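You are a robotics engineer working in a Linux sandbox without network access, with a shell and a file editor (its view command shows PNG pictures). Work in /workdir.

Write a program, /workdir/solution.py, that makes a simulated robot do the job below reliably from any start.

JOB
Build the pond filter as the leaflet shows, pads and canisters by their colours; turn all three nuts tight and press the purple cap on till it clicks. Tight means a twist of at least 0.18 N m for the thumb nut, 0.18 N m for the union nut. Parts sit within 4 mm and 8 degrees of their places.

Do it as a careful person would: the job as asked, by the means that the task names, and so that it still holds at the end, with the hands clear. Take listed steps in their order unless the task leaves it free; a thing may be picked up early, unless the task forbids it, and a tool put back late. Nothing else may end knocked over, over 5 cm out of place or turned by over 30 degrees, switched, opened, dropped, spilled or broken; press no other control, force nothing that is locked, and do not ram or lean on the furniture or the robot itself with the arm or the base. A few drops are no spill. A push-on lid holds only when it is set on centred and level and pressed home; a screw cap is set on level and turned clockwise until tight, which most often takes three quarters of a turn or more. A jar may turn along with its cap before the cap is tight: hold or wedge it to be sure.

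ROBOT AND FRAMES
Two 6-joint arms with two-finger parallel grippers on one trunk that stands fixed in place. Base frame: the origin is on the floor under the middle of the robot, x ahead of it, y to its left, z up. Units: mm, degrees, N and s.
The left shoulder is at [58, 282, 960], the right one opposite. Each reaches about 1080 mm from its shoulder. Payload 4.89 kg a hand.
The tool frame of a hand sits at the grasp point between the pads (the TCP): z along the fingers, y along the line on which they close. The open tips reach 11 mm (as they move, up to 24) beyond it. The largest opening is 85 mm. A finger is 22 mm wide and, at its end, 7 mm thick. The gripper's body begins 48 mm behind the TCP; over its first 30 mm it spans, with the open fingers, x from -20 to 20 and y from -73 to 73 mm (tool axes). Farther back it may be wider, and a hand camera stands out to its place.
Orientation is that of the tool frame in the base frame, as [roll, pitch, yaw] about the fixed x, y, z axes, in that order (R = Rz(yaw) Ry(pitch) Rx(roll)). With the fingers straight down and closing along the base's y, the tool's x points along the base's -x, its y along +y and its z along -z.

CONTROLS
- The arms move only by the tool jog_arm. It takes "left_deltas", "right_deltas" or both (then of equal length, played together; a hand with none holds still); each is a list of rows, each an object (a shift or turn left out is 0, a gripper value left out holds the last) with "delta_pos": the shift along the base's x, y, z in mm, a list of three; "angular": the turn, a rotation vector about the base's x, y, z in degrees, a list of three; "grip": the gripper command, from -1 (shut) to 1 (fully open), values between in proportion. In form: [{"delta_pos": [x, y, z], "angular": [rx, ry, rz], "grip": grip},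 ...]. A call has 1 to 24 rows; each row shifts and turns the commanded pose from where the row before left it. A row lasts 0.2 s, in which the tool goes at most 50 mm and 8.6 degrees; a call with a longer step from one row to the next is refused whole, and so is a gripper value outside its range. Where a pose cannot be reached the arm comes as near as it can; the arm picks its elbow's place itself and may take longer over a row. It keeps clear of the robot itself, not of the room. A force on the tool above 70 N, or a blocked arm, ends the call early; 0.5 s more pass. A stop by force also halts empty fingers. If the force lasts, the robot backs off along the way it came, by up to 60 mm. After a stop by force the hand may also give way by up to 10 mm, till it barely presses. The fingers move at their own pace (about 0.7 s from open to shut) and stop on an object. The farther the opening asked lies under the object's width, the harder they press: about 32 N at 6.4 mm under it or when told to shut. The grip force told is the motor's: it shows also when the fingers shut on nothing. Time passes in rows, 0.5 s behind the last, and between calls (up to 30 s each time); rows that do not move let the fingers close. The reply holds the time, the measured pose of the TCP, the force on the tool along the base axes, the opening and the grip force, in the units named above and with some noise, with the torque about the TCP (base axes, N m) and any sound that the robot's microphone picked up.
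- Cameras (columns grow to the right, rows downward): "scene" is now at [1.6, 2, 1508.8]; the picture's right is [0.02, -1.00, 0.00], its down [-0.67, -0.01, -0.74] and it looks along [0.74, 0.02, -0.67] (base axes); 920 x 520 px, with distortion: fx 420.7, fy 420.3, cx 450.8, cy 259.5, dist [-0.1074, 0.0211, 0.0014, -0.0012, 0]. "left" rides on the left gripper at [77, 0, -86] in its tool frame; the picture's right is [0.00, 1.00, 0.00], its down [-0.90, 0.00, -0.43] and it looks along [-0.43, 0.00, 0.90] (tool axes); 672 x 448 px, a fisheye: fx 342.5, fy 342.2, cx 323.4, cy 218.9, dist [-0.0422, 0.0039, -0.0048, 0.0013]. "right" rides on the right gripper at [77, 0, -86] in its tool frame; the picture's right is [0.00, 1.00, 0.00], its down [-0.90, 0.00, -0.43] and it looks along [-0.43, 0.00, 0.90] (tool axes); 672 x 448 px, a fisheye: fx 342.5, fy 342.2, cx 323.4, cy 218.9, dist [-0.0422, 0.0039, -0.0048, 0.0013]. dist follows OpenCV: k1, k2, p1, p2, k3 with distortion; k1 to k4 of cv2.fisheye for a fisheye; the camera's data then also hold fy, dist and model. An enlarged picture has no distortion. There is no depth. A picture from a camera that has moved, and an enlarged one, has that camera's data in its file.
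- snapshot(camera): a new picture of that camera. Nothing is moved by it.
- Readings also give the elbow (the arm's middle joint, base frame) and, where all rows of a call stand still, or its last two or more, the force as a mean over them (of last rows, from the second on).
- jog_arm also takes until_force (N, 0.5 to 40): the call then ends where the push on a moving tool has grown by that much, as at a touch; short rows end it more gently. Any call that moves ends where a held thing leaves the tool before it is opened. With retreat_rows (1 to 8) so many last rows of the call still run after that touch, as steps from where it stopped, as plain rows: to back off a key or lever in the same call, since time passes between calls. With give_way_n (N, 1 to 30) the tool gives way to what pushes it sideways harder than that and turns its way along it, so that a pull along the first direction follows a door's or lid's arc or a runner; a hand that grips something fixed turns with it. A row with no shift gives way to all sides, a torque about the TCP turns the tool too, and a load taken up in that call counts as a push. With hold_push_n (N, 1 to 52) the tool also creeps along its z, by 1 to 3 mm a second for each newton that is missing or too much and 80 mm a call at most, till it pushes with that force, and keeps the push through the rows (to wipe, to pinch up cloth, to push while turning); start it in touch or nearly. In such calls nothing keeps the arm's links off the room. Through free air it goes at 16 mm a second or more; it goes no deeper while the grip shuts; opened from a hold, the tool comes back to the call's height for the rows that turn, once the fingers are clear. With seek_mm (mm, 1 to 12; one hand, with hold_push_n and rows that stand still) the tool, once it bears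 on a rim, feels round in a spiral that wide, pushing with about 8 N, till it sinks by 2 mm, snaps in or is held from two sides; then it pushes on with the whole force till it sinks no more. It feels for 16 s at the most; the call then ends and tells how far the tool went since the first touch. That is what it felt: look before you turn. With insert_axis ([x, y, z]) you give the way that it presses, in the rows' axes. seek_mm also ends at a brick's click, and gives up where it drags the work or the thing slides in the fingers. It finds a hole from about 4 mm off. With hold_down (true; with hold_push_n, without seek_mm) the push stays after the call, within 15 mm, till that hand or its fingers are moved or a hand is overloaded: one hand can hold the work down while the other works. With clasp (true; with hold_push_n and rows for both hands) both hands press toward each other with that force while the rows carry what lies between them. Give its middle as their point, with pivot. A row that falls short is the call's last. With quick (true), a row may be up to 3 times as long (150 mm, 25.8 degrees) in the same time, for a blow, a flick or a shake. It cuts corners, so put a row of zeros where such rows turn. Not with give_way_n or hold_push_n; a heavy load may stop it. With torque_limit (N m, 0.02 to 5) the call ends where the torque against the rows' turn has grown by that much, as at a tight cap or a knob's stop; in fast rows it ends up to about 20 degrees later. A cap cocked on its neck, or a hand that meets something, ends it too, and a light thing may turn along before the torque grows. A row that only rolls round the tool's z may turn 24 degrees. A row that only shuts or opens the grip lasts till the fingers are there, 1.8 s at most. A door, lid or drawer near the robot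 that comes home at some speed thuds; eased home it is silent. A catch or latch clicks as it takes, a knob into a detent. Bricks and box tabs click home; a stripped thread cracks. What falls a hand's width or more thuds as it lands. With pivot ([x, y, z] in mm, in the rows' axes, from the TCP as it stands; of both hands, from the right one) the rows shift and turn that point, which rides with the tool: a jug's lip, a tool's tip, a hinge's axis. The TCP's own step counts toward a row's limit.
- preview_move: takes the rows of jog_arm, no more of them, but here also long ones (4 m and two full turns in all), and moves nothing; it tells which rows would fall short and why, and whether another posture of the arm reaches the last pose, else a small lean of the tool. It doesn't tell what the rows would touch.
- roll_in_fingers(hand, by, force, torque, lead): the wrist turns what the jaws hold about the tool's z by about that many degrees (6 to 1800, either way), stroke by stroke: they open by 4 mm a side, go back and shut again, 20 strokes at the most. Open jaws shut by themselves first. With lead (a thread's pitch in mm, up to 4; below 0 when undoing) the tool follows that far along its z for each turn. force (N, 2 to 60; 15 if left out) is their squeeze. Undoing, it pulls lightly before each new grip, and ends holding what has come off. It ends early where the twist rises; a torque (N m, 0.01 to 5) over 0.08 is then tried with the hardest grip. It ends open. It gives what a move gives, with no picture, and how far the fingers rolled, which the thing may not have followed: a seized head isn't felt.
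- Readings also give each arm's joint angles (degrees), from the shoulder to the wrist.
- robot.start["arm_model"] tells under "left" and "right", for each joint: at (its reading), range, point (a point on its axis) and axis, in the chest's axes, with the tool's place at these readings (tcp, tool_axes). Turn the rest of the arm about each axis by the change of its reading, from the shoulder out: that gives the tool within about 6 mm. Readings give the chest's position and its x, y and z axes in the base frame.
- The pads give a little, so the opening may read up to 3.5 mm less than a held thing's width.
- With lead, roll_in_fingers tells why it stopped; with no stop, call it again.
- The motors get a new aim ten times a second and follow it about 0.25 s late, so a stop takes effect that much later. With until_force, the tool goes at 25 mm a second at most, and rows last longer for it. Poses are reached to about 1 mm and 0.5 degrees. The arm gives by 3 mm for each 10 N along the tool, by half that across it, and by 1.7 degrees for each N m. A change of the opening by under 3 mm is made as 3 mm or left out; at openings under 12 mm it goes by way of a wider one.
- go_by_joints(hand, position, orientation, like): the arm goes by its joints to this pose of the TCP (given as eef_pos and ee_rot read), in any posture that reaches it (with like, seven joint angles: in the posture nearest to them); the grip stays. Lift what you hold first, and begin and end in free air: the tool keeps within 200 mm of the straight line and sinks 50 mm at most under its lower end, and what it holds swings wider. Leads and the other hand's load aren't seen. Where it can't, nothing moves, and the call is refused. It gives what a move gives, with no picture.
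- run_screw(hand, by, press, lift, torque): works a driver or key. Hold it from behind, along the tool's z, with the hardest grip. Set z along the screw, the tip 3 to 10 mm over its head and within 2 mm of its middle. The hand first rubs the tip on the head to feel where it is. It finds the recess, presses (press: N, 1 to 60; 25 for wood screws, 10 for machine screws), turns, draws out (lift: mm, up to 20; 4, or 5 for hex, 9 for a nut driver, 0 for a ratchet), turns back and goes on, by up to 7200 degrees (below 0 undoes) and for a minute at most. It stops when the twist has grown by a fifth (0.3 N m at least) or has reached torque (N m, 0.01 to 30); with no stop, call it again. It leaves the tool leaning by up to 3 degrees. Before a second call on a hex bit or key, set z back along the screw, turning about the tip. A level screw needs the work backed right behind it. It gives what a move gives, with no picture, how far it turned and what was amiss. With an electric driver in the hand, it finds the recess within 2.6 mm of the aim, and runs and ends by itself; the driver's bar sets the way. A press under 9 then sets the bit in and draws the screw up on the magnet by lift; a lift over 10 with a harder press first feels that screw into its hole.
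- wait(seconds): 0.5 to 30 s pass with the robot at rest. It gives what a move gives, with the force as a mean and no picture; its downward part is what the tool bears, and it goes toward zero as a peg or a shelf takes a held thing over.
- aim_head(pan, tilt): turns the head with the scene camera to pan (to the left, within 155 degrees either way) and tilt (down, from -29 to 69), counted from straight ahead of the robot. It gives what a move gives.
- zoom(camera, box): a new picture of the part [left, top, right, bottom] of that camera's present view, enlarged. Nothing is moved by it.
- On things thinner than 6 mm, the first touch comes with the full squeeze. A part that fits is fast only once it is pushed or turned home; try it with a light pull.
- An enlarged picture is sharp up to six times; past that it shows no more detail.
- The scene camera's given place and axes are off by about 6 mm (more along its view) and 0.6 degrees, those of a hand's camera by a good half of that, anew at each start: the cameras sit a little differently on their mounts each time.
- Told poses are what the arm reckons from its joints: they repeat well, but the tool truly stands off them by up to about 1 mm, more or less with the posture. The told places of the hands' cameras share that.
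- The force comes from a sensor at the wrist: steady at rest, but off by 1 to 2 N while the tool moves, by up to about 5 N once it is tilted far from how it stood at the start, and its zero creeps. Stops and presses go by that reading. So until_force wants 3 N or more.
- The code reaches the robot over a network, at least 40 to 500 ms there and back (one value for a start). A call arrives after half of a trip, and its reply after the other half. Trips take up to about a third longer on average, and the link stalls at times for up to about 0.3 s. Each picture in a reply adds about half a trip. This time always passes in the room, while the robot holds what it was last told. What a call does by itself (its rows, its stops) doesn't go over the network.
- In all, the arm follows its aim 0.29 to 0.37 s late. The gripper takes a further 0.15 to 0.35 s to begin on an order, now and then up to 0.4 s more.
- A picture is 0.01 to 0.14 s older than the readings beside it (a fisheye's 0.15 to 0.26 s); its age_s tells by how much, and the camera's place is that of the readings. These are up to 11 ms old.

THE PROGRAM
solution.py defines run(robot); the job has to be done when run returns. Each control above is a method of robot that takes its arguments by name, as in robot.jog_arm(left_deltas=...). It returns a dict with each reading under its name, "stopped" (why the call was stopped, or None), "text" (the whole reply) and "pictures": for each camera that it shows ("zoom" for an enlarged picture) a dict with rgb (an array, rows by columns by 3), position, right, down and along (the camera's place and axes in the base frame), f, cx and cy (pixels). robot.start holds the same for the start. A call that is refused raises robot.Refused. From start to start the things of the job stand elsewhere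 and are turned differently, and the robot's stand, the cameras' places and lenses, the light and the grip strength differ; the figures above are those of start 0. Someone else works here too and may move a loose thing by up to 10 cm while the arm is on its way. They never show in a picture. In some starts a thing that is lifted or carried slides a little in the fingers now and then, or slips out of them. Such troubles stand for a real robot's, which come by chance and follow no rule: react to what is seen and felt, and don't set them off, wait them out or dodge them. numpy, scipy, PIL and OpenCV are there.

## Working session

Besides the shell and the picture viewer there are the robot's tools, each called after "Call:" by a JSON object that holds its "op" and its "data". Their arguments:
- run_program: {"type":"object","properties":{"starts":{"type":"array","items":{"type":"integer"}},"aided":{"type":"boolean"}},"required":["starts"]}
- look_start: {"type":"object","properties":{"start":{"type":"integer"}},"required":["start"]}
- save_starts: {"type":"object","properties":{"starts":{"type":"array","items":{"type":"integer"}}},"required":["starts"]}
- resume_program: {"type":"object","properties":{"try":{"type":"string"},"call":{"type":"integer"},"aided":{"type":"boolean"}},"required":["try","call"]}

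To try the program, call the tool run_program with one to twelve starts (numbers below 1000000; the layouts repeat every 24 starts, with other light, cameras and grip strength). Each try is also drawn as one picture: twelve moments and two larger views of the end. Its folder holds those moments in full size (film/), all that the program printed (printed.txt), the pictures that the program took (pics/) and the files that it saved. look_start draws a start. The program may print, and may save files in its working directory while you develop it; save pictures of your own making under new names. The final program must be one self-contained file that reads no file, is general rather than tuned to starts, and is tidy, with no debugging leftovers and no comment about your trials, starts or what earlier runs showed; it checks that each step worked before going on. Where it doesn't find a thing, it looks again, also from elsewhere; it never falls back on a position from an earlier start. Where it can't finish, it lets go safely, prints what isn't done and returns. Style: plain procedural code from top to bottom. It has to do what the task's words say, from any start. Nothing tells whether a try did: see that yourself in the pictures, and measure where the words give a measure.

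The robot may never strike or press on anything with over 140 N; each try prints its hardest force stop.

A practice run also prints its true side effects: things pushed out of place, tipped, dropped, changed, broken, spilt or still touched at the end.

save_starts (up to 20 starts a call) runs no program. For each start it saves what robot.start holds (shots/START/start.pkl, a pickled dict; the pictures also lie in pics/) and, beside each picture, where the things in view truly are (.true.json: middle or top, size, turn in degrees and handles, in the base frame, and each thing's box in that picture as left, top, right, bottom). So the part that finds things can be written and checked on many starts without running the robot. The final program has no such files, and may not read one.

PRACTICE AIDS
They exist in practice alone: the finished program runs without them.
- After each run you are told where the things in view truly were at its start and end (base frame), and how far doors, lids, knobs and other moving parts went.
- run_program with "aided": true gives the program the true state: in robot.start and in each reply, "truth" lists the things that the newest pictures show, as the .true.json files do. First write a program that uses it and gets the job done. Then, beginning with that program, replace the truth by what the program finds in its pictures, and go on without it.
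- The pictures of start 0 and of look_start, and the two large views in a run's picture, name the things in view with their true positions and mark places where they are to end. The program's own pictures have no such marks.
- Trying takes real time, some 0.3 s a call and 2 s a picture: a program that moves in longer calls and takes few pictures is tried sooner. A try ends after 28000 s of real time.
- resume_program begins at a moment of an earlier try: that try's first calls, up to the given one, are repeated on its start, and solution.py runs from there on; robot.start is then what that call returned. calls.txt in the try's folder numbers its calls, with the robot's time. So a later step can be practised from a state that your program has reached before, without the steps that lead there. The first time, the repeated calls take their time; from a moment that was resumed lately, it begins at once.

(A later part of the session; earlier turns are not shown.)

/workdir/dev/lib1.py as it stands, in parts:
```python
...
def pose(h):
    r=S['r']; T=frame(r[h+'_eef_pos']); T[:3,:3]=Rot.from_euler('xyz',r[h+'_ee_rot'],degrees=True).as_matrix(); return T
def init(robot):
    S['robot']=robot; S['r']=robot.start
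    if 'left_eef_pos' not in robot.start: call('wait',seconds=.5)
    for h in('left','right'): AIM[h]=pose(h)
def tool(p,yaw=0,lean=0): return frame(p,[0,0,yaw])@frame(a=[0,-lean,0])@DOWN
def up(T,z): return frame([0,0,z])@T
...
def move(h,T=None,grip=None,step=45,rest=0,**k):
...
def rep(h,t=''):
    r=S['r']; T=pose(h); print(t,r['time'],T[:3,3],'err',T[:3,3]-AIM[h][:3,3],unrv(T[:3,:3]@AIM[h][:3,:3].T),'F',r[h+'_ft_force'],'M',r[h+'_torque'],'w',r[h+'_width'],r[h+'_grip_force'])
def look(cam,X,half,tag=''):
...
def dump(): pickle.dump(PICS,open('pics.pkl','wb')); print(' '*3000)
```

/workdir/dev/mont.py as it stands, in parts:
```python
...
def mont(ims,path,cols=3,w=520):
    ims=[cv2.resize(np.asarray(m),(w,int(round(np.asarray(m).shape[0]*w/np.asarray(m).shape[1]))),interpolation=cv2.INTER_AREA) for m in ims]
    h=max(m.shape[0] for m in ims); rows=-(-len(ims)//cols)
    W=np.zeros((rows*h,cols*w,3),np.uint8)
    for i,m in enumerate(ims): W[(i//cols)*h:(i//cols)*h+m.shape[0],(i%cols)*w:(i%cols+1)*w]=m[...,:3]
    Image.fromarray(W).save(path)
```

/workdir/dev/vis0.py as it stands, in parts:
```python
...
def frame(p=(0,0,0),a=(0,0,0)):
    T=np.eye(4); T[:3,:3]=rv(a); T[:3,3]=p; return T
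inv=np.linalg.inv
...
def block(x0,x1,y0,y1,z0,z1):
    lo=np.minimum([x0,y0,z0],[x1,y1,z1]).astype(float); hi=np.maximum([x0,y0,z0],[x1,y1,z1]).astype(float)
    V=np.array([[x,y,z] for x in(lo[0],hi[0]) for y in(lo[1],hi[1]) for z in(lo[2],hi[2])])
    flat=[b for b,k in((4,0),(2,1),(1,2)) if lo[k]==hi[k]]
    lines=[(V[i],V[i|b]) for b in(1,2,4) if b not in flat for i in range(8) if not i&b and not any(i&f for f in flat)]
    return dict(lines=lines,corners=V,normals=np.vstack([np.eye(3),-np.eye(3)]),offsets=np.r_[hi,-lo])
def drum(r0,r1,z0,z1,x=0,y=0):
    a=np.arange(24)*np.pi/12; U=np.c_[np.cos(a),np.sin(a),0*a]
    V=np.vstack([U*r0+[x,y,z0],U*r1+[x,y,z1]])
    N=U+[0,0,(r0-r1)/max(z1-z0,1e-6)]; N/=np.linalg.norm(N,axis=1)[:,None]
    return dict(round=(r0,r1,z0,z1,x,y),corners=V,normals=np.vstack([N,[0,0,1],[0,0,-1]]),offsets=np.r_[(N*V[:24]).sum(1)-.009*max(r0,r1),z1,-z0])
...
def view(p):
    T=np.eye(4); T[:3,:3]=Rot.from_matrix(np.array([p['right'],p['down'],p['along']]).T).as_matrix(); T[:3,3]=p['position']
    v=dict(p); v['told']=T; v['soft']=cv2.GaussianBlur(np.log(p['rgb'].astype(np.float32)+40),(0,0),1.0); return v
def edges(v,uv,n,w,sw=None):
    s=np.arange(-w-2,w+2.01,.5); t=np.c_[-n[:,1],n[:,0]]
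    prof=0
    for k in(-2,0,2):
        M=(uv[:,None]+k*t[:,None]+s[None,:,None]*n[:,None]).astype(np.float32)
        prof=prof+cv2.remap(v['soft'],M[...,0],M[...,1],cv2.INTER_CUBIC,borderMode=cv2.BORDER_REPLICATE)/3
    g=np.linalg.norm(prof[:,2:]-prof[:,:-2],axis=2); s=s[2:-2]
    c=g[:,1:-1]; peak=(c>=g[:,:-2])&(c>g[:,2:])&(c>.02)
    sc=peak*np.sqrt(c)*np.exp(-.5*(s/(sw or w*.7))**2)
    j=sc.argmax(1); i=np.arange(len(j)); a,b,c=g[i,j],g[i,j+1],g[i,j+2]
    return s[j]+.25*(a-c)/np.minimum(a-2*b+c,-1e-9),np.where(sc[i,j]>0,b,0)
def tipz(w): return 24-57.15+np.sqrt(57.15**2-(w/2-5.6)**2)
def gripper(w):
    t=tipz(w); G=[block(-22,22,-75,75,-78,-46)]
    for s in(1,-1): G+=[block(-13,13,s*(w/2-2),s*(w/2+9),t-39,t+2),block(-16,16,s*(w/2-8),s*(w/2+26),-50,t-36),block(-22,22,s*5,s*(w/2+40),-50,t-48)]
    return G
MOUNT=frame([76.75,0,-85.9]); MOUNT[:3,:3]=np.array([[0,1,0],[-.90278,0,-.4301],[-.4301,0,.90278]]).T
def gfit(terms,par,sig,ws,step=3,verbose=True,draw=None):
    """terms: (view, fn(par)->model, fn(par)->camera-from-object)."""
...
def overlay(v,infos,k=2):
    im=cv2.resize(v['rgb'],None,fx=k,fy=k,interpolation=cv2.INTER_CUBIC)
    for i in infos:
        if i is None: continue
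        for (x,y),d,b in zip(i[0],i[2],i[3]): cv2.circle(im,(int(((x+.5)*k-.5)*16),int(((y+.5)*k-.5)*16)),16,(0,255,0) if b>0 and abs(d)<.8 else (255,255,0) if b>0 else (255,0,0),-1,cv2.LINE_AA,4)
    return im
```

```bash
cd /workdir; sed 's/  */ /g' runs/005_start0/printed.txt | cut -c1-220
```

```text
obs 5.0 [680.1 -60. 979.2] err [ 0.1 0. -0.8] [ 0.2 -0.15 -0.16] F [-0.3, -2.9, -4.8] M [0.78, -0.03, -0.03] w 85.1 0.0
brush down 10.4 [723.6 411.1 829.6] err [-0.4 0.1 -0.4] [-0.1 -0.2 -0. ] F [-0.1, 0.3, 0.3] M [-0.02, 0.0, 0.02] w 39.6 0.0
grip 12.7 [723.7 411.1 829.8] err [-0.3 0.1 -0.2] [-0.1 -0.2 -0. ] F [0.1, 0.3, 0.2] M [-0.03, 0.03, 0.01] w 14.1 31.7
lift 14.3 [723.8 411.1 940.6] err [-0.2 0.1 0.6] [-0.1 0. -0. ] F [0.2, 0.2, -0.4] M [-0.01, 0.01, -0.01] w 14.1 31.7
show 17.4 [679.6 90.2 979.5] err [-0.4 0.2 0.5] [ 0. 0. -0.] F [0.2, 0.3, 0.4] M [-0.05, 0.04, 0.0] w 14.1 32.4
put 31.1 [724.6 411.7 829.8] err [0.6 0.7 0.8] [-0.1 0.2 0.1] F [-0.5, -0.2, 0.6] M [0.04, -0.06, 0.01] w 14.1 31.7
pad down 41.0 [803.4 293.2 831.6] err [0.4 1.2 1.6] [-0. 0.2 0.3] F [0.2, -0.2, 1.0] M [0.04, 0.03, 0.02] w 37.7 0.0
grip 43.2 [803.5 293.2 831.6] err [0.5 1.2 1.6] [-0. 0.2 0.3] F [0.0, -0.5, 0.8] M [0.08, 0.02, 0.03] w 6.7 23.5
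lift 45.1 [803.6 293.1 941.5] err [0.6 1.1 1.5] [-0. 0.2 0.3] F [0.2, 0.0, -0.4] M [0.0, 0.02, 0.0] w 6.3 23.4
show 48.7 [679.6 90.5 980.2] err [-0.4 0.5 1.2] [-0. 0. -0.3] F [0.3, 0.3, -0.1] M [-0.04, 0.05, -0.01] w 6.3 23.7
 ["stopped in row 2 (left hand): the force on the tool changed by as much as was asked; the commanded pose now lies on the row's line, as far along as the tool got"]
 STOP stopped in row 2 (left hand): the force on the tool changed by as much as was asked; the commanded pose now lies on the row's line, as far along as the tool got
put 63.3 [802.7 292.6 836.7] err [0. 0. 0.] [0. 0. 0.] F [0.2, 0.0, 0.0] M [-0.01, 0.05, 0.01] w 6.3 24.0
plate down 72.6 [968. 320.9 836.5] err [-0.37 0.11 0.63] [-0.27 0.13 -0.24] F [0.5, 0.3, 1.1] M [-0.01, 0.11, -0.01] w 34.8 0.0
grip 74.3 [967.9 320.8 836.5] err [-0.47 0.01 0.63] [-0.27 0.13 -0.24] F [0.6, 0.4, 1.1] M [-0.04, 0.12, -0.01] w 10.0 22.7
lift 75.9 [968.1 320.6 946.9] err [-0.27 -0.19 1.03] [-0.27 0.13 -0.24] F [0.7, 0.0, -0.1] M [0.02, 0.11, -0.03] w 10.0 22.4
show 79.2 [678.7 90.6 979.5] err [0.51 0.6 0.63] [-0. -0.1 -0.1] F [0.8, 0.3, 0.5] M [-0.02, 0.16, -0.03] w 10.0 22.6
put 93.1 [968.7 320.3 836.2] err [ 0.33 -0.49 1.33] [-0.09 0.04 -0.21] F [0.2, 0.1, 1.2] M [-0.01, 0.05, -0.01] w 10.0 22.9
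obs 102.8 [680.9 59.3 981.2] err [ 0.9 -0.7 1.2] [-0. 0.1 0.03] F [-0.5, 0.6, 2.3] M [0.19, -0.01, 0.12] w 85.1 0.1
zeolite down 108.3 [ 697.4 -239.6 828.4] err [ 0.4 0.4 -1.6] [-0.2 -0.2 -0.2] F [-0.3, 0.1, -0.4] M [0.0, -0.04, 0.02] w 40.7 0.1
grip 109.9 [ 697.4 -239.6 828.5] err [ 0.4 0.4 -1.5] [-0.2 -0.3 -0.2] F [-0.2, 0.5, -0.7] M [-0.03, -0.03, 0.02] w 15.9 22.3
lift 111.6 [ 696.8 -239.8 939. ] err [-0.2 0.2 -1. ] [-0.2 -0.2 -0.2] F [-0.5, 0.3, -1.3] M [-0.04, -0.08, 0.0] w 15.9 22.2
show 113.8 [680.2 -89.9 977.7] err [ 0.2 0.1 -1.3] [-0.2 -0.2 -0.2] F [-1.4, -0.2, -1.1] M [0.04, -0.21, 0.0] w 15.9 22.1
put 127.4 [ 697.4 -240. 828.6] err [ 0.4 0. -0.4] [-0.1 -0.3 0.1] F [-1.0, 0.3, -1.0] M [-0.03, -0.14, 0.0] w 15.9 22.1
sleeve down 135.7 [ 784.8 -216.7 851.7] err [-0.2 0.3 -0.3] [-0.1 -0.2 0.1] F [-0.6, 0.4, 0.2] M [-0.05, -0.09, 0.02] w 55.9 0.0
grip 137.9 [ 784.8 -216.7 851.8] err [-0.2 0.3 -0.2] [-0.1 -0.2 0.1] F [-0.4, 0.4, 0.4] M [-0.04, -0.07, 0.02] w 30.3 31.0
lift 139.6 [ 785.6 -216.7 961.4] err [ 0.6 0.3 -0.6] [-0.1 -0.2 0.1] F [-0.1, 0.6, -1.6] M [-0.09, -0.01, -0.01] w 30.0 31.5
show 141.8 [680.5 -89.5 989.7] err [ 0.5 0.5 -0.3] [-0.1 -0.2 0.1] F [-0.6, 0.1, -1.4] M [-0.01, -0.09, 0.0] w 30.0 31.2
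put 155.2 [ 785.3 -216.3 852. ] err [0.3 0.7 1. ] [-0.1 -0.1 0.1] F [-0.6, 0.8, 2.0] M [-0.14, 0.06, 0.02] w 30.0 30.6
lamp down 164.1 [ 943.2 -313.3 855. ] err [0.01 0.7 0.13] [-0.4 -0.2 0.14] F [0.6, 0.9, 0.0] M [-0.12, 0.07, 0.01] w 45.9 0.1
grip 166.3 [ 943.1 -313.3 855.1] err [-0.09 0.7 0.23] [-0.4 -0.2 0.14] F [0.7, 0.8, 0.0] M [-0.12, 0.1, 0.0] w 21.5 31.6
lift 168.0 [ 943.4 -313.3 965.1] err [0.21 0.7 0.23] [-0.4 -0.2 0.14] F [0.0, 0.8, -0.8] M [-0.1, 0.0, -0.02] w 21.5 30.7
show 171.2 [678.2 -89.6 988.3] err [ 0.01 0.4 -0.07] [-0.4 -0.2 0.14] F [0.4, 0.9, -1.1] M [-0.12, 0.03, -0.01] w 21.5 31.1
put 185.0 [ 943.7 -313. 855.2] err [0.51 1. 1.33] [-0.2 -0.3 0.07] F [0.1, 0.4, 0.8] M [-0.04, -0.03, 0.02] w 21.5 31.2
tail down 193.1 [ 965.5 -378.2 828. ] err [0.31 0.8 0.13] [-0.2 -0.4 0.07] F [1.0, 0.7, -0.5] M [-0.1, 0.11, -0.01] w 41.1 0.0
grip 195.8 [ 965.4 -378.2 827.9] err [0.21 0.8 0.03] [-0.2 -0.3 0.07] F [0.7, 0.8, -0.5] M [-0.11, 0.07, 0.0] w 15.2 31.3
lift 197.4 [ 965.4 -378.1 938.2] err [0.21 0.9 0.33] [-0.2 -0.3 0.07] F [-0.3, 1.0, -1.1] M [-0.14, -0.07, -0.02] w 15.2 32.0
show 200.9 [678.4 -88.5 963.1] err [ 0.21 1.5 -0.27] [-0.2 -0.1 0.07] F [0.6, 0.6, -0.3] M [-0.08, 0.08, -0.01] w 15.2 31.9
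put 215.0 [ 965.5 -377.7 828.2] err [0.31 1.3 1.33] [-0.3 -0.3 0.06] F [0.2, 1.0, 2.3] M [-0.11, 0.05, 0.0] w 15.2 32.0
cap down 223.4 [ 970. -471.5 790.1] err [0.13 1.5 0.15] [-0.4 -0. 0.07] F [0.0, 1.4, -0.3] M [-0.18, -0.01, 0.01] w 65.1 0.1
grip 225.6 [ 970. -471.5 790.2] err [0.13 1.5 0.25] [-0.4 -0. 0.07] F [0.3, 1.5, -0.2] M [-0.2, 0.04, -0.01] w 39.6 31.7
lift 227.4 [ 970.2 -471.4 900.8] err [0.33 1.6 0.85] [-0.4 -0.1 0.06] F [0.1, 0.2, -0.7] M [-0.02, 0.0, 0.0] w 39.6 31.4
show 231.0 [678.6 -88.8 959.1] err [-0.27 1.2 0.15] [-0.4 -0. 0.07] F [-0.3, 1.0, -0.7] M [-0.13, -0.07, 0.0] w 39.6 31.2
put 245.3 [ 969.9 -472.5 790.2] err [0.03 0.5 1.25] [-0.2 0. -0.22] F [-0.3, 0.7, -0.2] M [-0.08, -0.03, 0.01] w 39.2 30.5
union down 253.7 [ 829.6 -456.2 768.4] err [ 0.6 -0.2 1.4] [-0.2 0. -0.2] F [-0.4, 0.5, -0.4] M [-0.07, -0.07, 0.02] w 63.3 0.0
grip 255.9 [ 829.6 -456.2 768.4] err [ 0.6 -0.2 1.4] [-0.2 0. -0.2] F [-0.3, 0.6, -0.5] M [-0.07, -0.07, 0.02] w 35.9 25.0
lift 257.6 [ 829.2 -455.8 878.7] err [0.2 0.2 1.7] [-0.2 0. -0.2] F [0.1, 0.8, -1.1] M [-0.1, 0.0, -0.01] w 35.9 24.3
show 260.9 [679.8 -89.6 948.3] err [-0.2 0.4 0.8] [-0.2 0. -0.2] F [-0.3, -0.2, -0.9] M [0.04, -0.06, 0.0] w 35.9 24.9
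 ["stopped in row 2 (right hand): the force on the tool changed by as much as was asked; the commanded pose now lies on the row's line, as far along as the tool got"]
 STOP stopped in row 2 (right hand): the force on the tool changed by as much as was asked; the commanded pose now lies on the row's line, as far along as the tool got
put 275.2 [ 829.6 -455.7 768.5] err [0. 0. 0.] [0. 0. 0.] F [-0.7, 0.2, 0.4] M [-0.02, -0.08, 0.02] w 35.9 24.8
 ["stopped in row 3 (right hand): the force on the tool changed by as much as was asked; the commanded pose now lies on the row's line, as far along as the tool got"]
 STOP stopped in row 3 (right hand): the force on the tool changed by as much as was asked; the commanded pose now lies on the row's line, as far along as the tool got
nut down 283.7 [ 725.1 -344.4 774. ] err [0. 0. 0.] [0. 0. 0.] F [-0.6, 0.8, 0.1] M [-0.11, -0.08, 0.0] w 53.3 0.4
grip 286.0 [ 725.1 -344.3 774.2] err [0. 0.1 0.2] [ 0.1 -0.1 0.1] F [-0.1, 0.7, -0.7] M [-0.1, -0.02, 0.01] w 28.1 30.9
lift 287.6 [ 724.4 -344.9 877.3] err [-0.6 0.1 0.3] [ 0.3 -0.3 0.1] F [0.0, 1.1, -1.7] M [-0.15, -0.01, -0.01] w 28.1 30.7
show 290.3 [679.5 -90.2 947.8] err [-0.5 -0.2 0.3] [ 0.3 -0.3 0. ] F [0.5, 0.7, -0.6] M [-0.09, 0.05, 0.0] w 28.1 31.2
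 ["stopped in row 2 (right hand): the force on the tool changed by as much as was asked; the commanded pose now lies on the row's line, as far along as the tool got"]
 STOP stopped in row 2 (right hand): the force on the tool changed by as much as was asked; the commanded pose now lies on the row's line, as far along as the tool got
put 303.7 [ 724.5 -344.6 773.8] err [0. 0. 0.] [0. 0. 0.] F [0.5, 0.1, -1.3] M [0.0, 0.04, 0.03] w 28.1 30.9
 
```

```bash
cd /workdir; cat > t7.py <<'E'
import pickle,sys,numpy as np
sys.path.insert(0,'dev');from mont import mont
P=pickle.load(open('runs/005_start0/pics.pkl','rb'))
mont([p['rgb'] for p in P[:25]],'pics/m1.png',5,330)
mont([p['rgb'] for p in P[25:]],'pics/m2.png',5,330)
E
python3 t7.py
```

```text
(no output)
```

View /workdir/pics/m1.png

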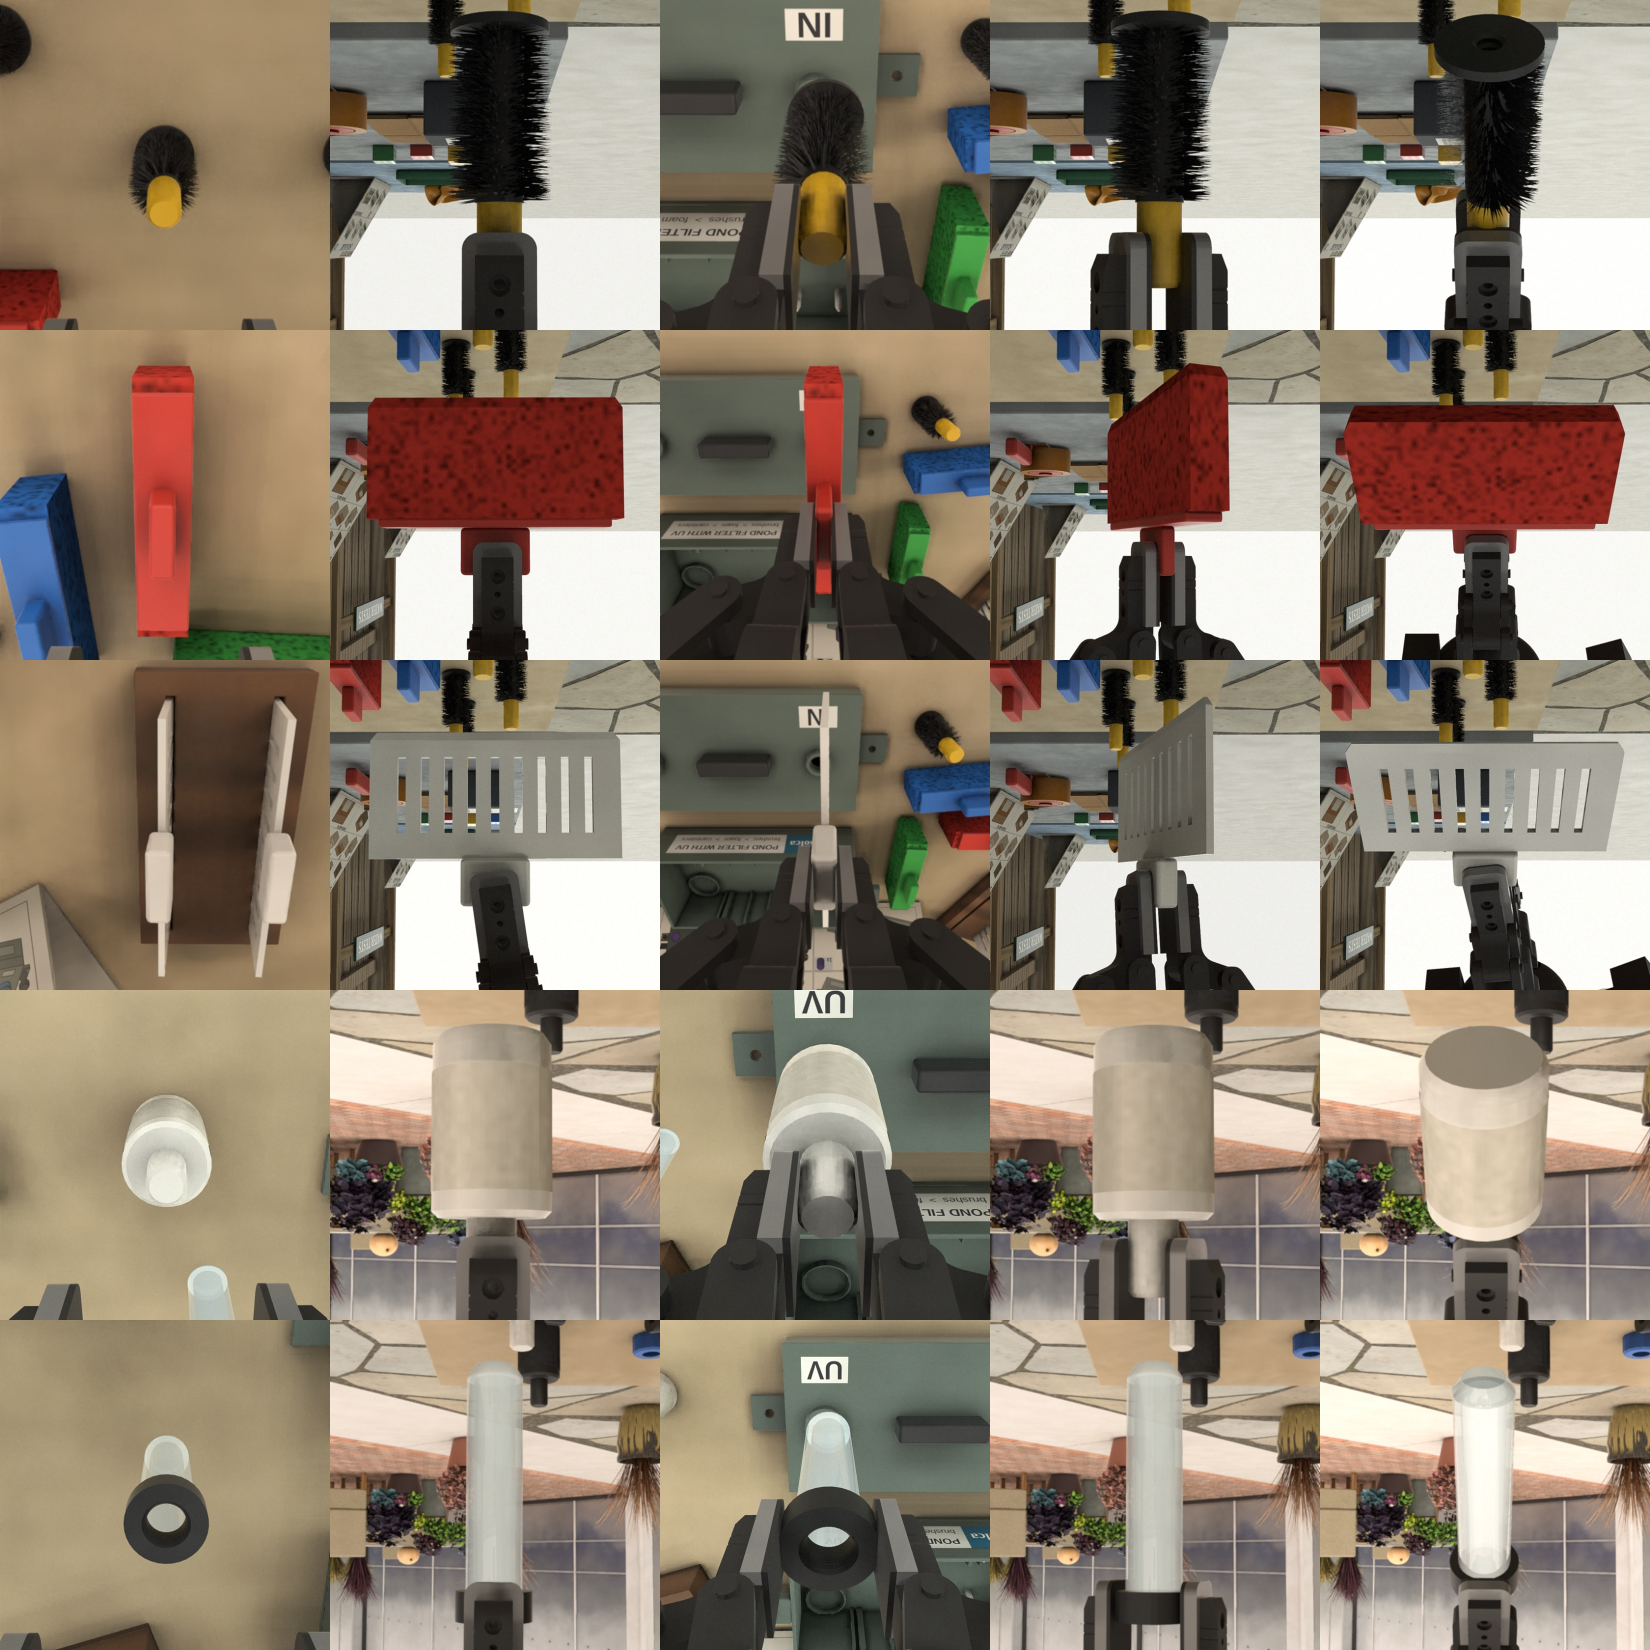

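View /workdir/pics/m2.png

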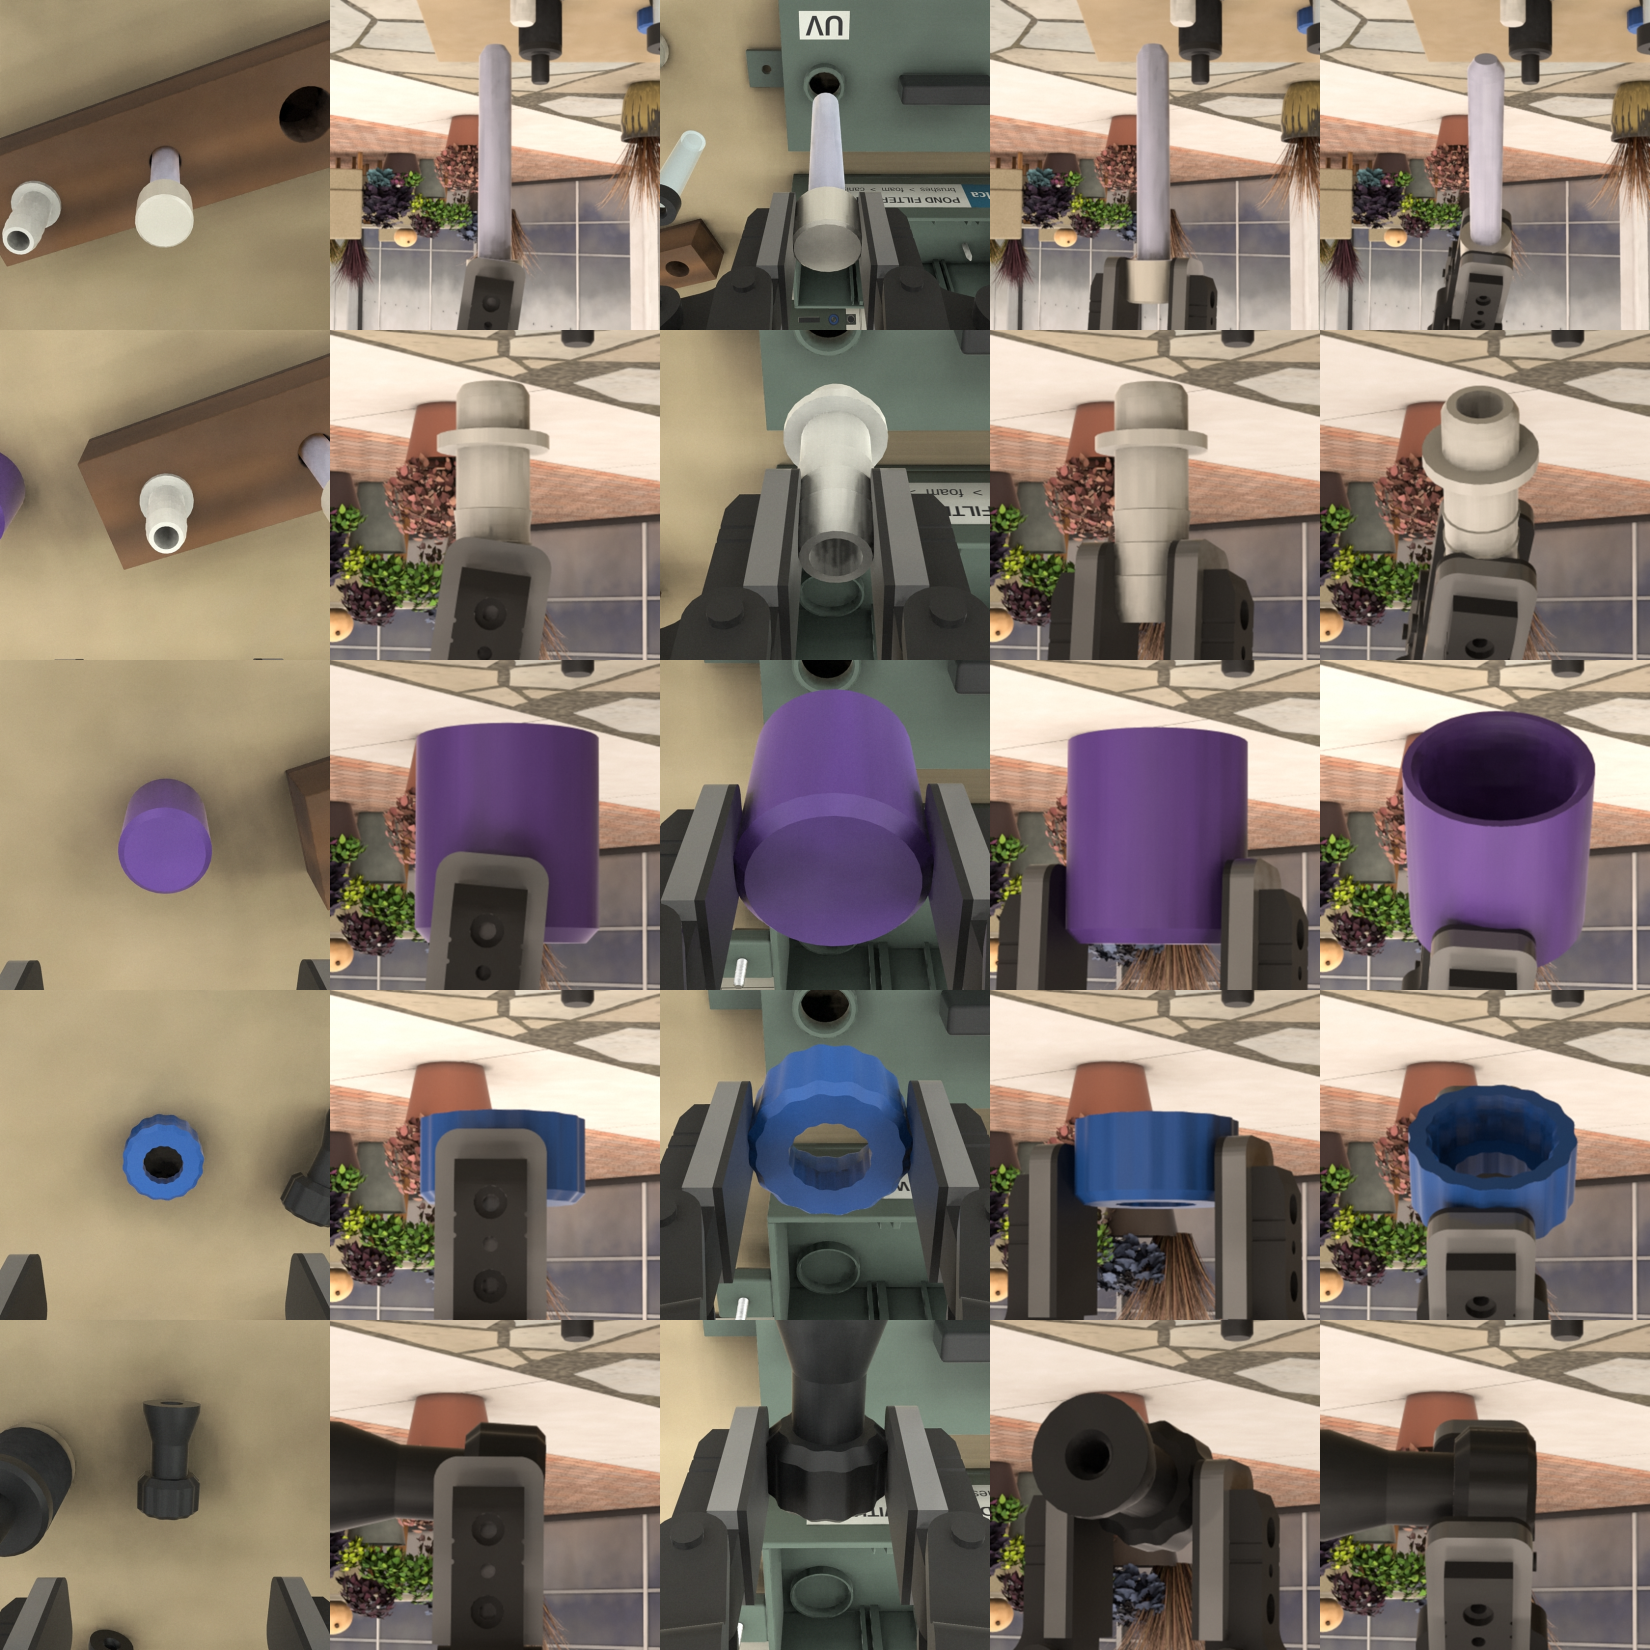

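```bash
cd /workdir; python3 - <<'E'
s=open('dev/vis0.py').read()
s=s.replace("cv2.GaussianBlur(np.log(p['rgb'].astype(np.float32)+40),(0,0),1.0)","cv2.GaussianBlur(p['rgb'].astype(np.float32),(0,0),1.0)")
s=s.replace("g=np.linalg.norm(prof[:,2:]-prof[:,:-2],axis=2);","g=np.linalg.norm(prof[:,2:]-prof[:,:-2],axis=2)/(prof.mean((1,2))+40)[:,None];")
open('dev/vis0.py','w').write(s)
E
cat > dev/f4.py <<'E'
import os,sys; os.environ['OPENBLAS_NUM_THREADS']='1'
import pickle
from vis0 import *; from mont import mont
cal=pickle.load(open('dev/par4tcp.pkl','rb'))
P=[view(p) for p in pickle.load(open('runs/005_start0/pics.pkl','rb'))]
def tcp(v,h):
    T=frame(v['reading'][h+'_eef_pos']); T[:3,:3]=Rot.from_euler('xyz',v['reading'][h+'_ee_rot'],degrees=True).as_matrix(); return T
def mount(h): e=[cal[h+str(i)] for i in range(6)]; return MOUNT@frame(e[:3],e[3:])
def lathe(*a): return [drum(*q) for q in a]
def slab(l,w,z0,z1): return block(-l,l,-w,w,z0,z1)
M=dict(
brush=(dict(rf=15,hf=3,r=7,z=56,rh=4.5),lambda p:lathe((p['rf'],p['rf'],0,p['hf']),(p['r'],p['r'],p['z'],82),(p['rh'],p['rh'],0,0))+[dict(block(-11,11,-11,11,6,54),lines=[])],[724,411,822],82,0,0),
pad=(dict(l=58.5,w=12,z0=6,z1=57,l2=53.5,w2=12,z2=60,hl=16,hw=5,l0=56,w0=10,top=82),lambda p:[slab(p['l'],p['w'],p['z0'],p['z1']),slab(p['l2'],p['w2'],p['z1'],p['z2']),slab(p['hl'],p['hw'],p['z2'],p['top']),slab(p['l0'],p['w0'],0,0)],[803,292,822],82,-90,0),
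plate=(dict(l=59,w=1.5,z0=4,z1=60,hl=16,hw=5,l0=56.5,w0=1,top=82),lambda p:[slab(p['l'],p['w'],p['z0'],p['z1']),slab(p['hl'],p['hw'],p['z1'],p['top']),slab(p['l0'],p['w0'],0,0)],[970,320,828],82,-26,8),
zeolite=(dict(r0=17.5,r=19,z0=3,z1=56.5,r2=17.5,z2=58,k=8,z3=80.5,k2=6.5),lambda p:lathe((p['r0'],p['r'],0,p['z0']),(p['r'],p['r'],p['z0'],p['z1']),(p['r'],p['r2'],p['z1'],p['z2']),(p['k'],p['k'],p['z2'],p['z3']),(p['k'],p['k2'],p['z3'],82)),[697,-240,822],82,0,0),
sleeve=(dict(r0=8.5,r=11,z0=3,z1=92,k=15.3,b=8.7),lambda p:lathe((p['r0'],p['r'],0,p['z0']),(p['r'],p['r'],p['z0'],p['z1']),(p['k'],p['k'],p['z1'],104),(p['b'],p['b'],104,104)),[785,-217,844],104,0,0),
lamp=(dict(r0=4,r=6,z0=5,z1=85,k=10.8),lambda p:lathe((p['r0'],p['r'],0,p['z0']),(p['r'],p['r'],p['z0'],p['z1']),(p['k'],p['k'],p['z1'],101)),[945,-314,847],101,0,8),
tail=(dict(r0=6.5,r=7.8,z0=2,z1=11,f=12,z2=14,k=7.7,t=6.8,b=5),lambda p:lathe((p['r0'],p['r'],0,p['z0']),(p['r'],p['r'],p['z0'],p['z1']),(p['f'],p['f'],p['z1'],p['z2']),(p['k'],p['k'],p['z2'],43),(p['k'],p['t'],43,51),(p['b'],p['b'],51,51)),[967,-379,820],51,0,8),
cap=(dict(r=19.8,z=43,r2=17.8,h=45,b=18),lambda p:lathe((p['r'],p['r'],0,p['z']),(p['r'],p['r2'],p['z'],p['h']),(p['b'],p['b'],0,0)),[971,-473,782],42,0,5),
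union=(dict(r=18,z=17.5,r2=16.5,h=19,b=8.8,c=15),lambda p:lathe((p['r'],p['r'],0,p['z']),(p['r'],p['r2'],p['z'],p['h']),(p['b'],p['b'],p['h'],p['h']),(p['c'],p['c'],0,0)),[829,-456,759],19,0,0),
nut=(dict(r0=12,r=7.5,z0=18,z1=31,k=14,z2=45.5,k2=12.5,b=4.5),lambda p:lathe((p['r0'],p['r'],0,p['z0']),(p['r'],p['r'],p['z0'],p['z1']),(p['k'],p['k'],p['z1'],p['z2']),(p['k'],p['k2'],p['z2'],47),(p['b'],p['b'],0,0)),[713,-344,759],19,0,0))
ims=[]
for n in sys.argv[1:]:
    d,mf,top,H,yaw,lean=M[n]; V=[v for v in P if v['tag'].startswith(n)]; h=V[0]['cam']
    T0=frame(np.array(top)-[0,0,H],[0,0,yaw]); G=frame(np.array(top)-[0,0,5],[0,0,yaw])@frame(a=[0,180-lean,0])@frame([0,0,-13])
    if n=='nut': T0=frame([713,-344,753],[0,87,0])@frame([0,0,-23.5]); G=frame([725,-344,774],[0,180,0])
    if n=='cap': T0=frame([968,-471,740])
    par=dict(d); sig={}
    for j in range(6):
        par[f'h{j}']=par[f't{j}']=0.; sig[f'h{j}']=2; sig[f't{j}']=[2,2,.3,1 if n in('plate','nut','lamp') else .1,.1,1][j]
        for i in range(5): par[f'v{i}{j}']=0.; sig[f'v{i}{j}']=.3 if j<3 else .03
    F=lambda p,k:frame([p[f'{k}{j}'] for j in range(3)],[p[f'{k}{j}'] for j in range(3,6)])
    terms=[]
    for i,v in enumerate(V):
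        c=v['cam']; C=tcp(v,c)@mount(c); v['occ']=[(gripper(v['reading'][h+'_width']+3),inv(C)@tcp(v,h))]
        terms.append((v,mf,(lambda p,C=C:inv(C)@T0@F(p,'t')) if i==0 else (lambda p,C=C,v=v,i=i:F(p,f'v{i}')@inv(C)@tcp(v,h)@inv(G)@T0@F(p,'h'))))
    par,sd,info=gfit(terms,par,sig,[4,4,3,3,2,2,2],step=1.5,verbose=False)
    sig.update({k:1 for k in d})
    par,sd,info=gfit(terms,par,sig,[1.5,1.5,1.5,1,1,1,.7,.7,.7],step=1,verbose=False)
    print(n,' '.join(f'{k}={par[k]:.2f}' for k in par if k[0]!='v'))
    ims+=[overlay(V[i],[info[i]],1) for i in(2,3)]
mont(ims,f'pics/m_{sys.argv[1]}.png',5,330)
E
(python3 dev/f4.py brush pad plate zeolite sleeve > /tmp/a.txt &  python3 dev/f4.py lamp tail cap union nut > /tmp/b.txt; wait); cat /tmp/a.txt /tmp/b.txt
```

```text
brush rf=15.45 hf=3.03 r=7.02 z=55.97 rh=4.64 h0=-0.32 t0=-0.19 h1=0.33 t1=0.48 h2=0.29 t2=0.02 h3=0.35 t3=-0.01 h4=0.23 t4=-0.04 h5=-0.00 t5=-0.00
pad l=58.32 w=11.82 z0=5.68 z1=57.34 l2=52.79 w2=11.96 z2=60.86 hl=15.89 hw=5.07 l0=56.46 w0=8.89 top=82.48 h0=0.77 t0=-0.16 h1=3.15 t1=-0.20 h2=-1.62 t2=-0.65 h3=0.88 t3=0.02 h4=0.02 t4=0.06 h5=-0.15 t5=0.20
plate l=59.02 w=1.58 z0=4.49 z1=60.26 hl=15.80 hw=4.77 l0=56.30 w0=0.01 top=82.18 h0=0.09 t0=0.27 h1=0.01 t1=-0.61 h2=-0.51 t2=-0.14 h3=0.17 t3=-0.12 h4=0.07 t4=-0.01 h5=-0.01 t5=-0.33
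zeolite r0=16.97 r=19.10 z0=3.19 z1=55.98 r2=16.98 z2=58.09 k=8.02 z3=80.58 k2=6.50 h0=-1.04 t0=0.04 h1=0.02 t1=0.17 h2=1.85 t2=-0.12 h3=-0.16 t3=-0.01 h4=0.28 t4=0.00 h5=-0.68 t5=-0.08
sleeve r0=7.97 r=11.48 z0=5.48 z1=91.97 k=15.40 b=8.90 h0=-0.62 t0=-0.46 h1=0.23 t1=-0.05 h2=0.24 t2=0.48 h3=-0.03 t3=-0.01 h4=0.21 t4=0.04 h5=0.11 t5=0.00
lamp r0=3.88 r=6.53 z0=4.28 z1=84.91 k=10.90 h0=-0.06 t0=0.14 h1=-0.40 t1=-0.29 h2=0.05 t2=0.09 h3=-0.42 t3=0.00 h4=0.30 t4=0.00 h5=0.09 t5=-0.00
tail r0=6.79 r=7.92 z0=1.57 z1=10.96 f=12.18 z2=14.00 k=8.04 t=6.81 b=4.91 h0=-0.45 t0=0.07 h1=0.45 t1=0.20 h2=-0.03 t2=0.26 h3=-0.06 t3=-0.01 h4=0.34 t4=0.02 h5=0.41 t5=0.00
cap r=19.56 z=43.74 r2=18.08 h=43.99 b=18.50 h0=4.85 t0=5.82 h1=-1.31 t1=-2.79 h2=-0.16 t2=-0.67 h3=0.12 t3=-0.00 h4=-1.15 t4=-0.08 h5=0.25 t5=0.00
union r=17.73 z=16.96 r2=16.70 h=18.71 b=8.78 c=16.16 h0=0.73 t0=2.97 h1=0.80 t1=-1.39 h2=-1.42 t2=-0.61 h3=2.01 t3=-0.01 h4=3.07 t4=0.00 h5=-0.00 t5=0.10
nut r0=12.05 r=7.82 z0=16.95 z1=30.87 k=13.70 z2=45.52 k2=11.81 b=4.92 h0=-0.37 t0=0.31 h1=1.36 t1=1.35 h2=-0.10 t2=0.21 h3=1.49 t3=2.74 h4=-0.21 t4=-0.03 h5=-0.00 t5=-0.06
```

```bash
cd /workdir
cat > dev/e4.py <<'E'
def pick(h,n,top,yaw,lean,w,depth=16,sq=8,op=16):
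    G=tool(np.array(top)-[0,0,depth/2],yaw,lean)@frame([0,0,depth/2-tipz(w)])
    move(h,up(G,960-G[2,3]),grip=w+op); move(h,up(G,depth+6)); move(h,G,step=10,until_force=5)
    move(h,grip=max(0,w-sq)); move(h,up(G,975-G[2,3]),rest=1); rep(h,n+' lifted')
    return lambda top,yaw: tool(np.array(top)-[0,0,depth/2],yaw,lean)@frame([0,0,depth/2-tipz(w)])
def put(h,n,G,entry,w,over=3,f=6,op=7):
    move(h,up(G,975-G[2,3])); move(h,up(G,entry+6),rest=2); rep(h,n+' above')
    move(h,up(G,-over),step=10,until_force=f); rep(h,n+' in %.1f'%(pose(h)[2,3]-G[2,3]))
    if op: move(h,grip=w+op); rep(h,' open'); move(h,up(G,960-G[2,3]))
def run(robot):
    init(robot); B=np.array([890,0,740.])
    try:
        L,R='left','right'
        move(R,tool([680,-60,980],90,60),grip=85,rest=2)
        for yaw,w in((0,10),(90,10),(90,45),(90,85)):
            move(L,tool([680,90,900],yaw),grip=w,rest=5); look(R,[680,90,960],110,'gripper')
        move(R,tool([870,-10,850],0,8),rest=3); look(R,[945,-9,790],70,'ribs'); move(R,tool([900,-10,870],0,12),rest=3);look(R,[835,-9,800],70,'ribs')
        move(R,tool([650,-400,1000]))
        for top,y in(([970,320,828],40.5),([992,363,828],-58.5)):
            g=pick(L,'plate',top,-26,10,10); put(L,'plate',g(B+[0,y,86],0),61,10)
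        for top,yaw,y in(([747,240,822],-84,20),([867,191,822],-3,-9),([803,292,822],-90,-38)):
            g=pick(L,'pad',top,yaw,10,10,depth=12,sq=10); put(L,'pad',g(B+[0,y,86],0),61,10,op=4)
        for top,x,y in(([690,200,822],30,65),([724,411,822],30,101),([667,332,822],-30,65),([723,510,822],-30,101)):
            g=pick(L,'brush',top,0,5,14); put(L,'brush',g(B+[x,y,86],0),26,14)
        move(L,tool([700,400,1000]))
        for top,x in(([718,-406,822],38),([697,-240,822],-38)):
            g=pick(R,'can',top,0,6,16); put(R,'can',g(B+[x,-92,86],0),9,16)
        move(R,tool([650,-400,1000])); look('scene',B+[0,0,60],110)
        g=pick(L,'lid',[715,0,798],-90,10,14,depth=20); put(L,'lid',g(B+[0,0,123],-90),18,14)
        move(L,tool([700,400,1000])); look('scene',B+[0,0,60],110)
    finally: dump()
E
cat dev/vis0.py dev/lib1.py dev/e4.py > solution.py
```

```text
(no output)
```

Call:
{"op": "run_program", "data": {"starts": [0], "aided": true}}

```text
start 0: the program ran to its end; ended at 270 s after 139 calls; force stops 1, the hardest at 70 N; side effects: none; picture: runs/006_start0/film.png
truly, at the start (base frame, mm): filter brush middle [690.0, 200.0, 781.0], turned 145.0 degrees; filter brush middle [724.0, 411.0, 781.0], turned -7.0 degrees; filter brush middle [667.0, 332.0, 781.0], turned -127.0 degrees; filter brush middle [723.0, 510.0, 781.0], turned 141.0 degrees; slotted plate middle [992.0, 363.0, 787.0], turned -116.0 degrees; slotted plate middle [970.0, 320.0, 787.0], turned -116.0 degrees; coarse foam pad middle [747.0, 240.0, 781.0], turned 6.0 degrees; medium foam pad middle [867.0, 191.0, 781.0], turned -93.0 degrees; fine foam pad middle [803.0, 292.0, 781.0], turned 0.0 degrees; zeolite canister middle [697.0, -240.0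, 781.0], turned 154.0 degrees; carbon canister middle [718.0, -406.0, 781.0], turned 136.0 degrees; filter lid middle [715.0, 0.0, 769.0], turned -90.0 degrees; quartz sleeve middle [785.0, -217.0, 792.0], turned -72.0 degrees; ultraviolet lamp middle [945.0, -314.0, 796.0], turned -71.0 degrees; hose tail middle [967.0, -379.0, 794.0], turned -71.0 degrees; thumb nut middle [713.0, -344.0, 753.0], turned 177.0 degrees
truly, at the end (base frame, mm): filter brush middle [921.0, -56.0, 879.0], turned 74.0 degrees; filter brush middle [957.0, 188.0, 756.0], turned -180.0 degrees; filter brush middle [846.0, 58.0, 809.0], turned -131.0 degrees; filter brush middle [740.0, 169.0, 756.0], turned -117.0 degrees; slotted plate middle [918.0, -11.0, 785.0], turned 0.0 degrees; slotted plate middle [890.0, 41.0, 787.0], turned -90.0 degrees; coarse foam pad middle [750.0, 246.0, 781.0], turned 8.0 degrees; medium foam pad middle [886.0, 3.0, 812.0], turned -79.0 degrees; fine foam pad middle [897.0, 71.0, 794.0], turned -116.0 degrees; zeolite canister middle [853.0, -92.0, 787.0], turned 155.0 degrees; carbon canister middle [925.0, -76.0, 790.0], turned 144.0 degrees; filter lid middle [883.0, 0.0, 854.0], turned -90.0 degrees; quartz sleeve middle [785.0, -217.0, 792.0], turned -72.0 degrees; ultraviolet lamp middle [945.0, -314.0, 796.0], turned -71.0 degrees; hose tail middle [967.0, -379.0, 794.0], turned -71.0 degrees; thumb nut middle [713.0, -344.0, 753.0], turned 177.0 degrees
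```

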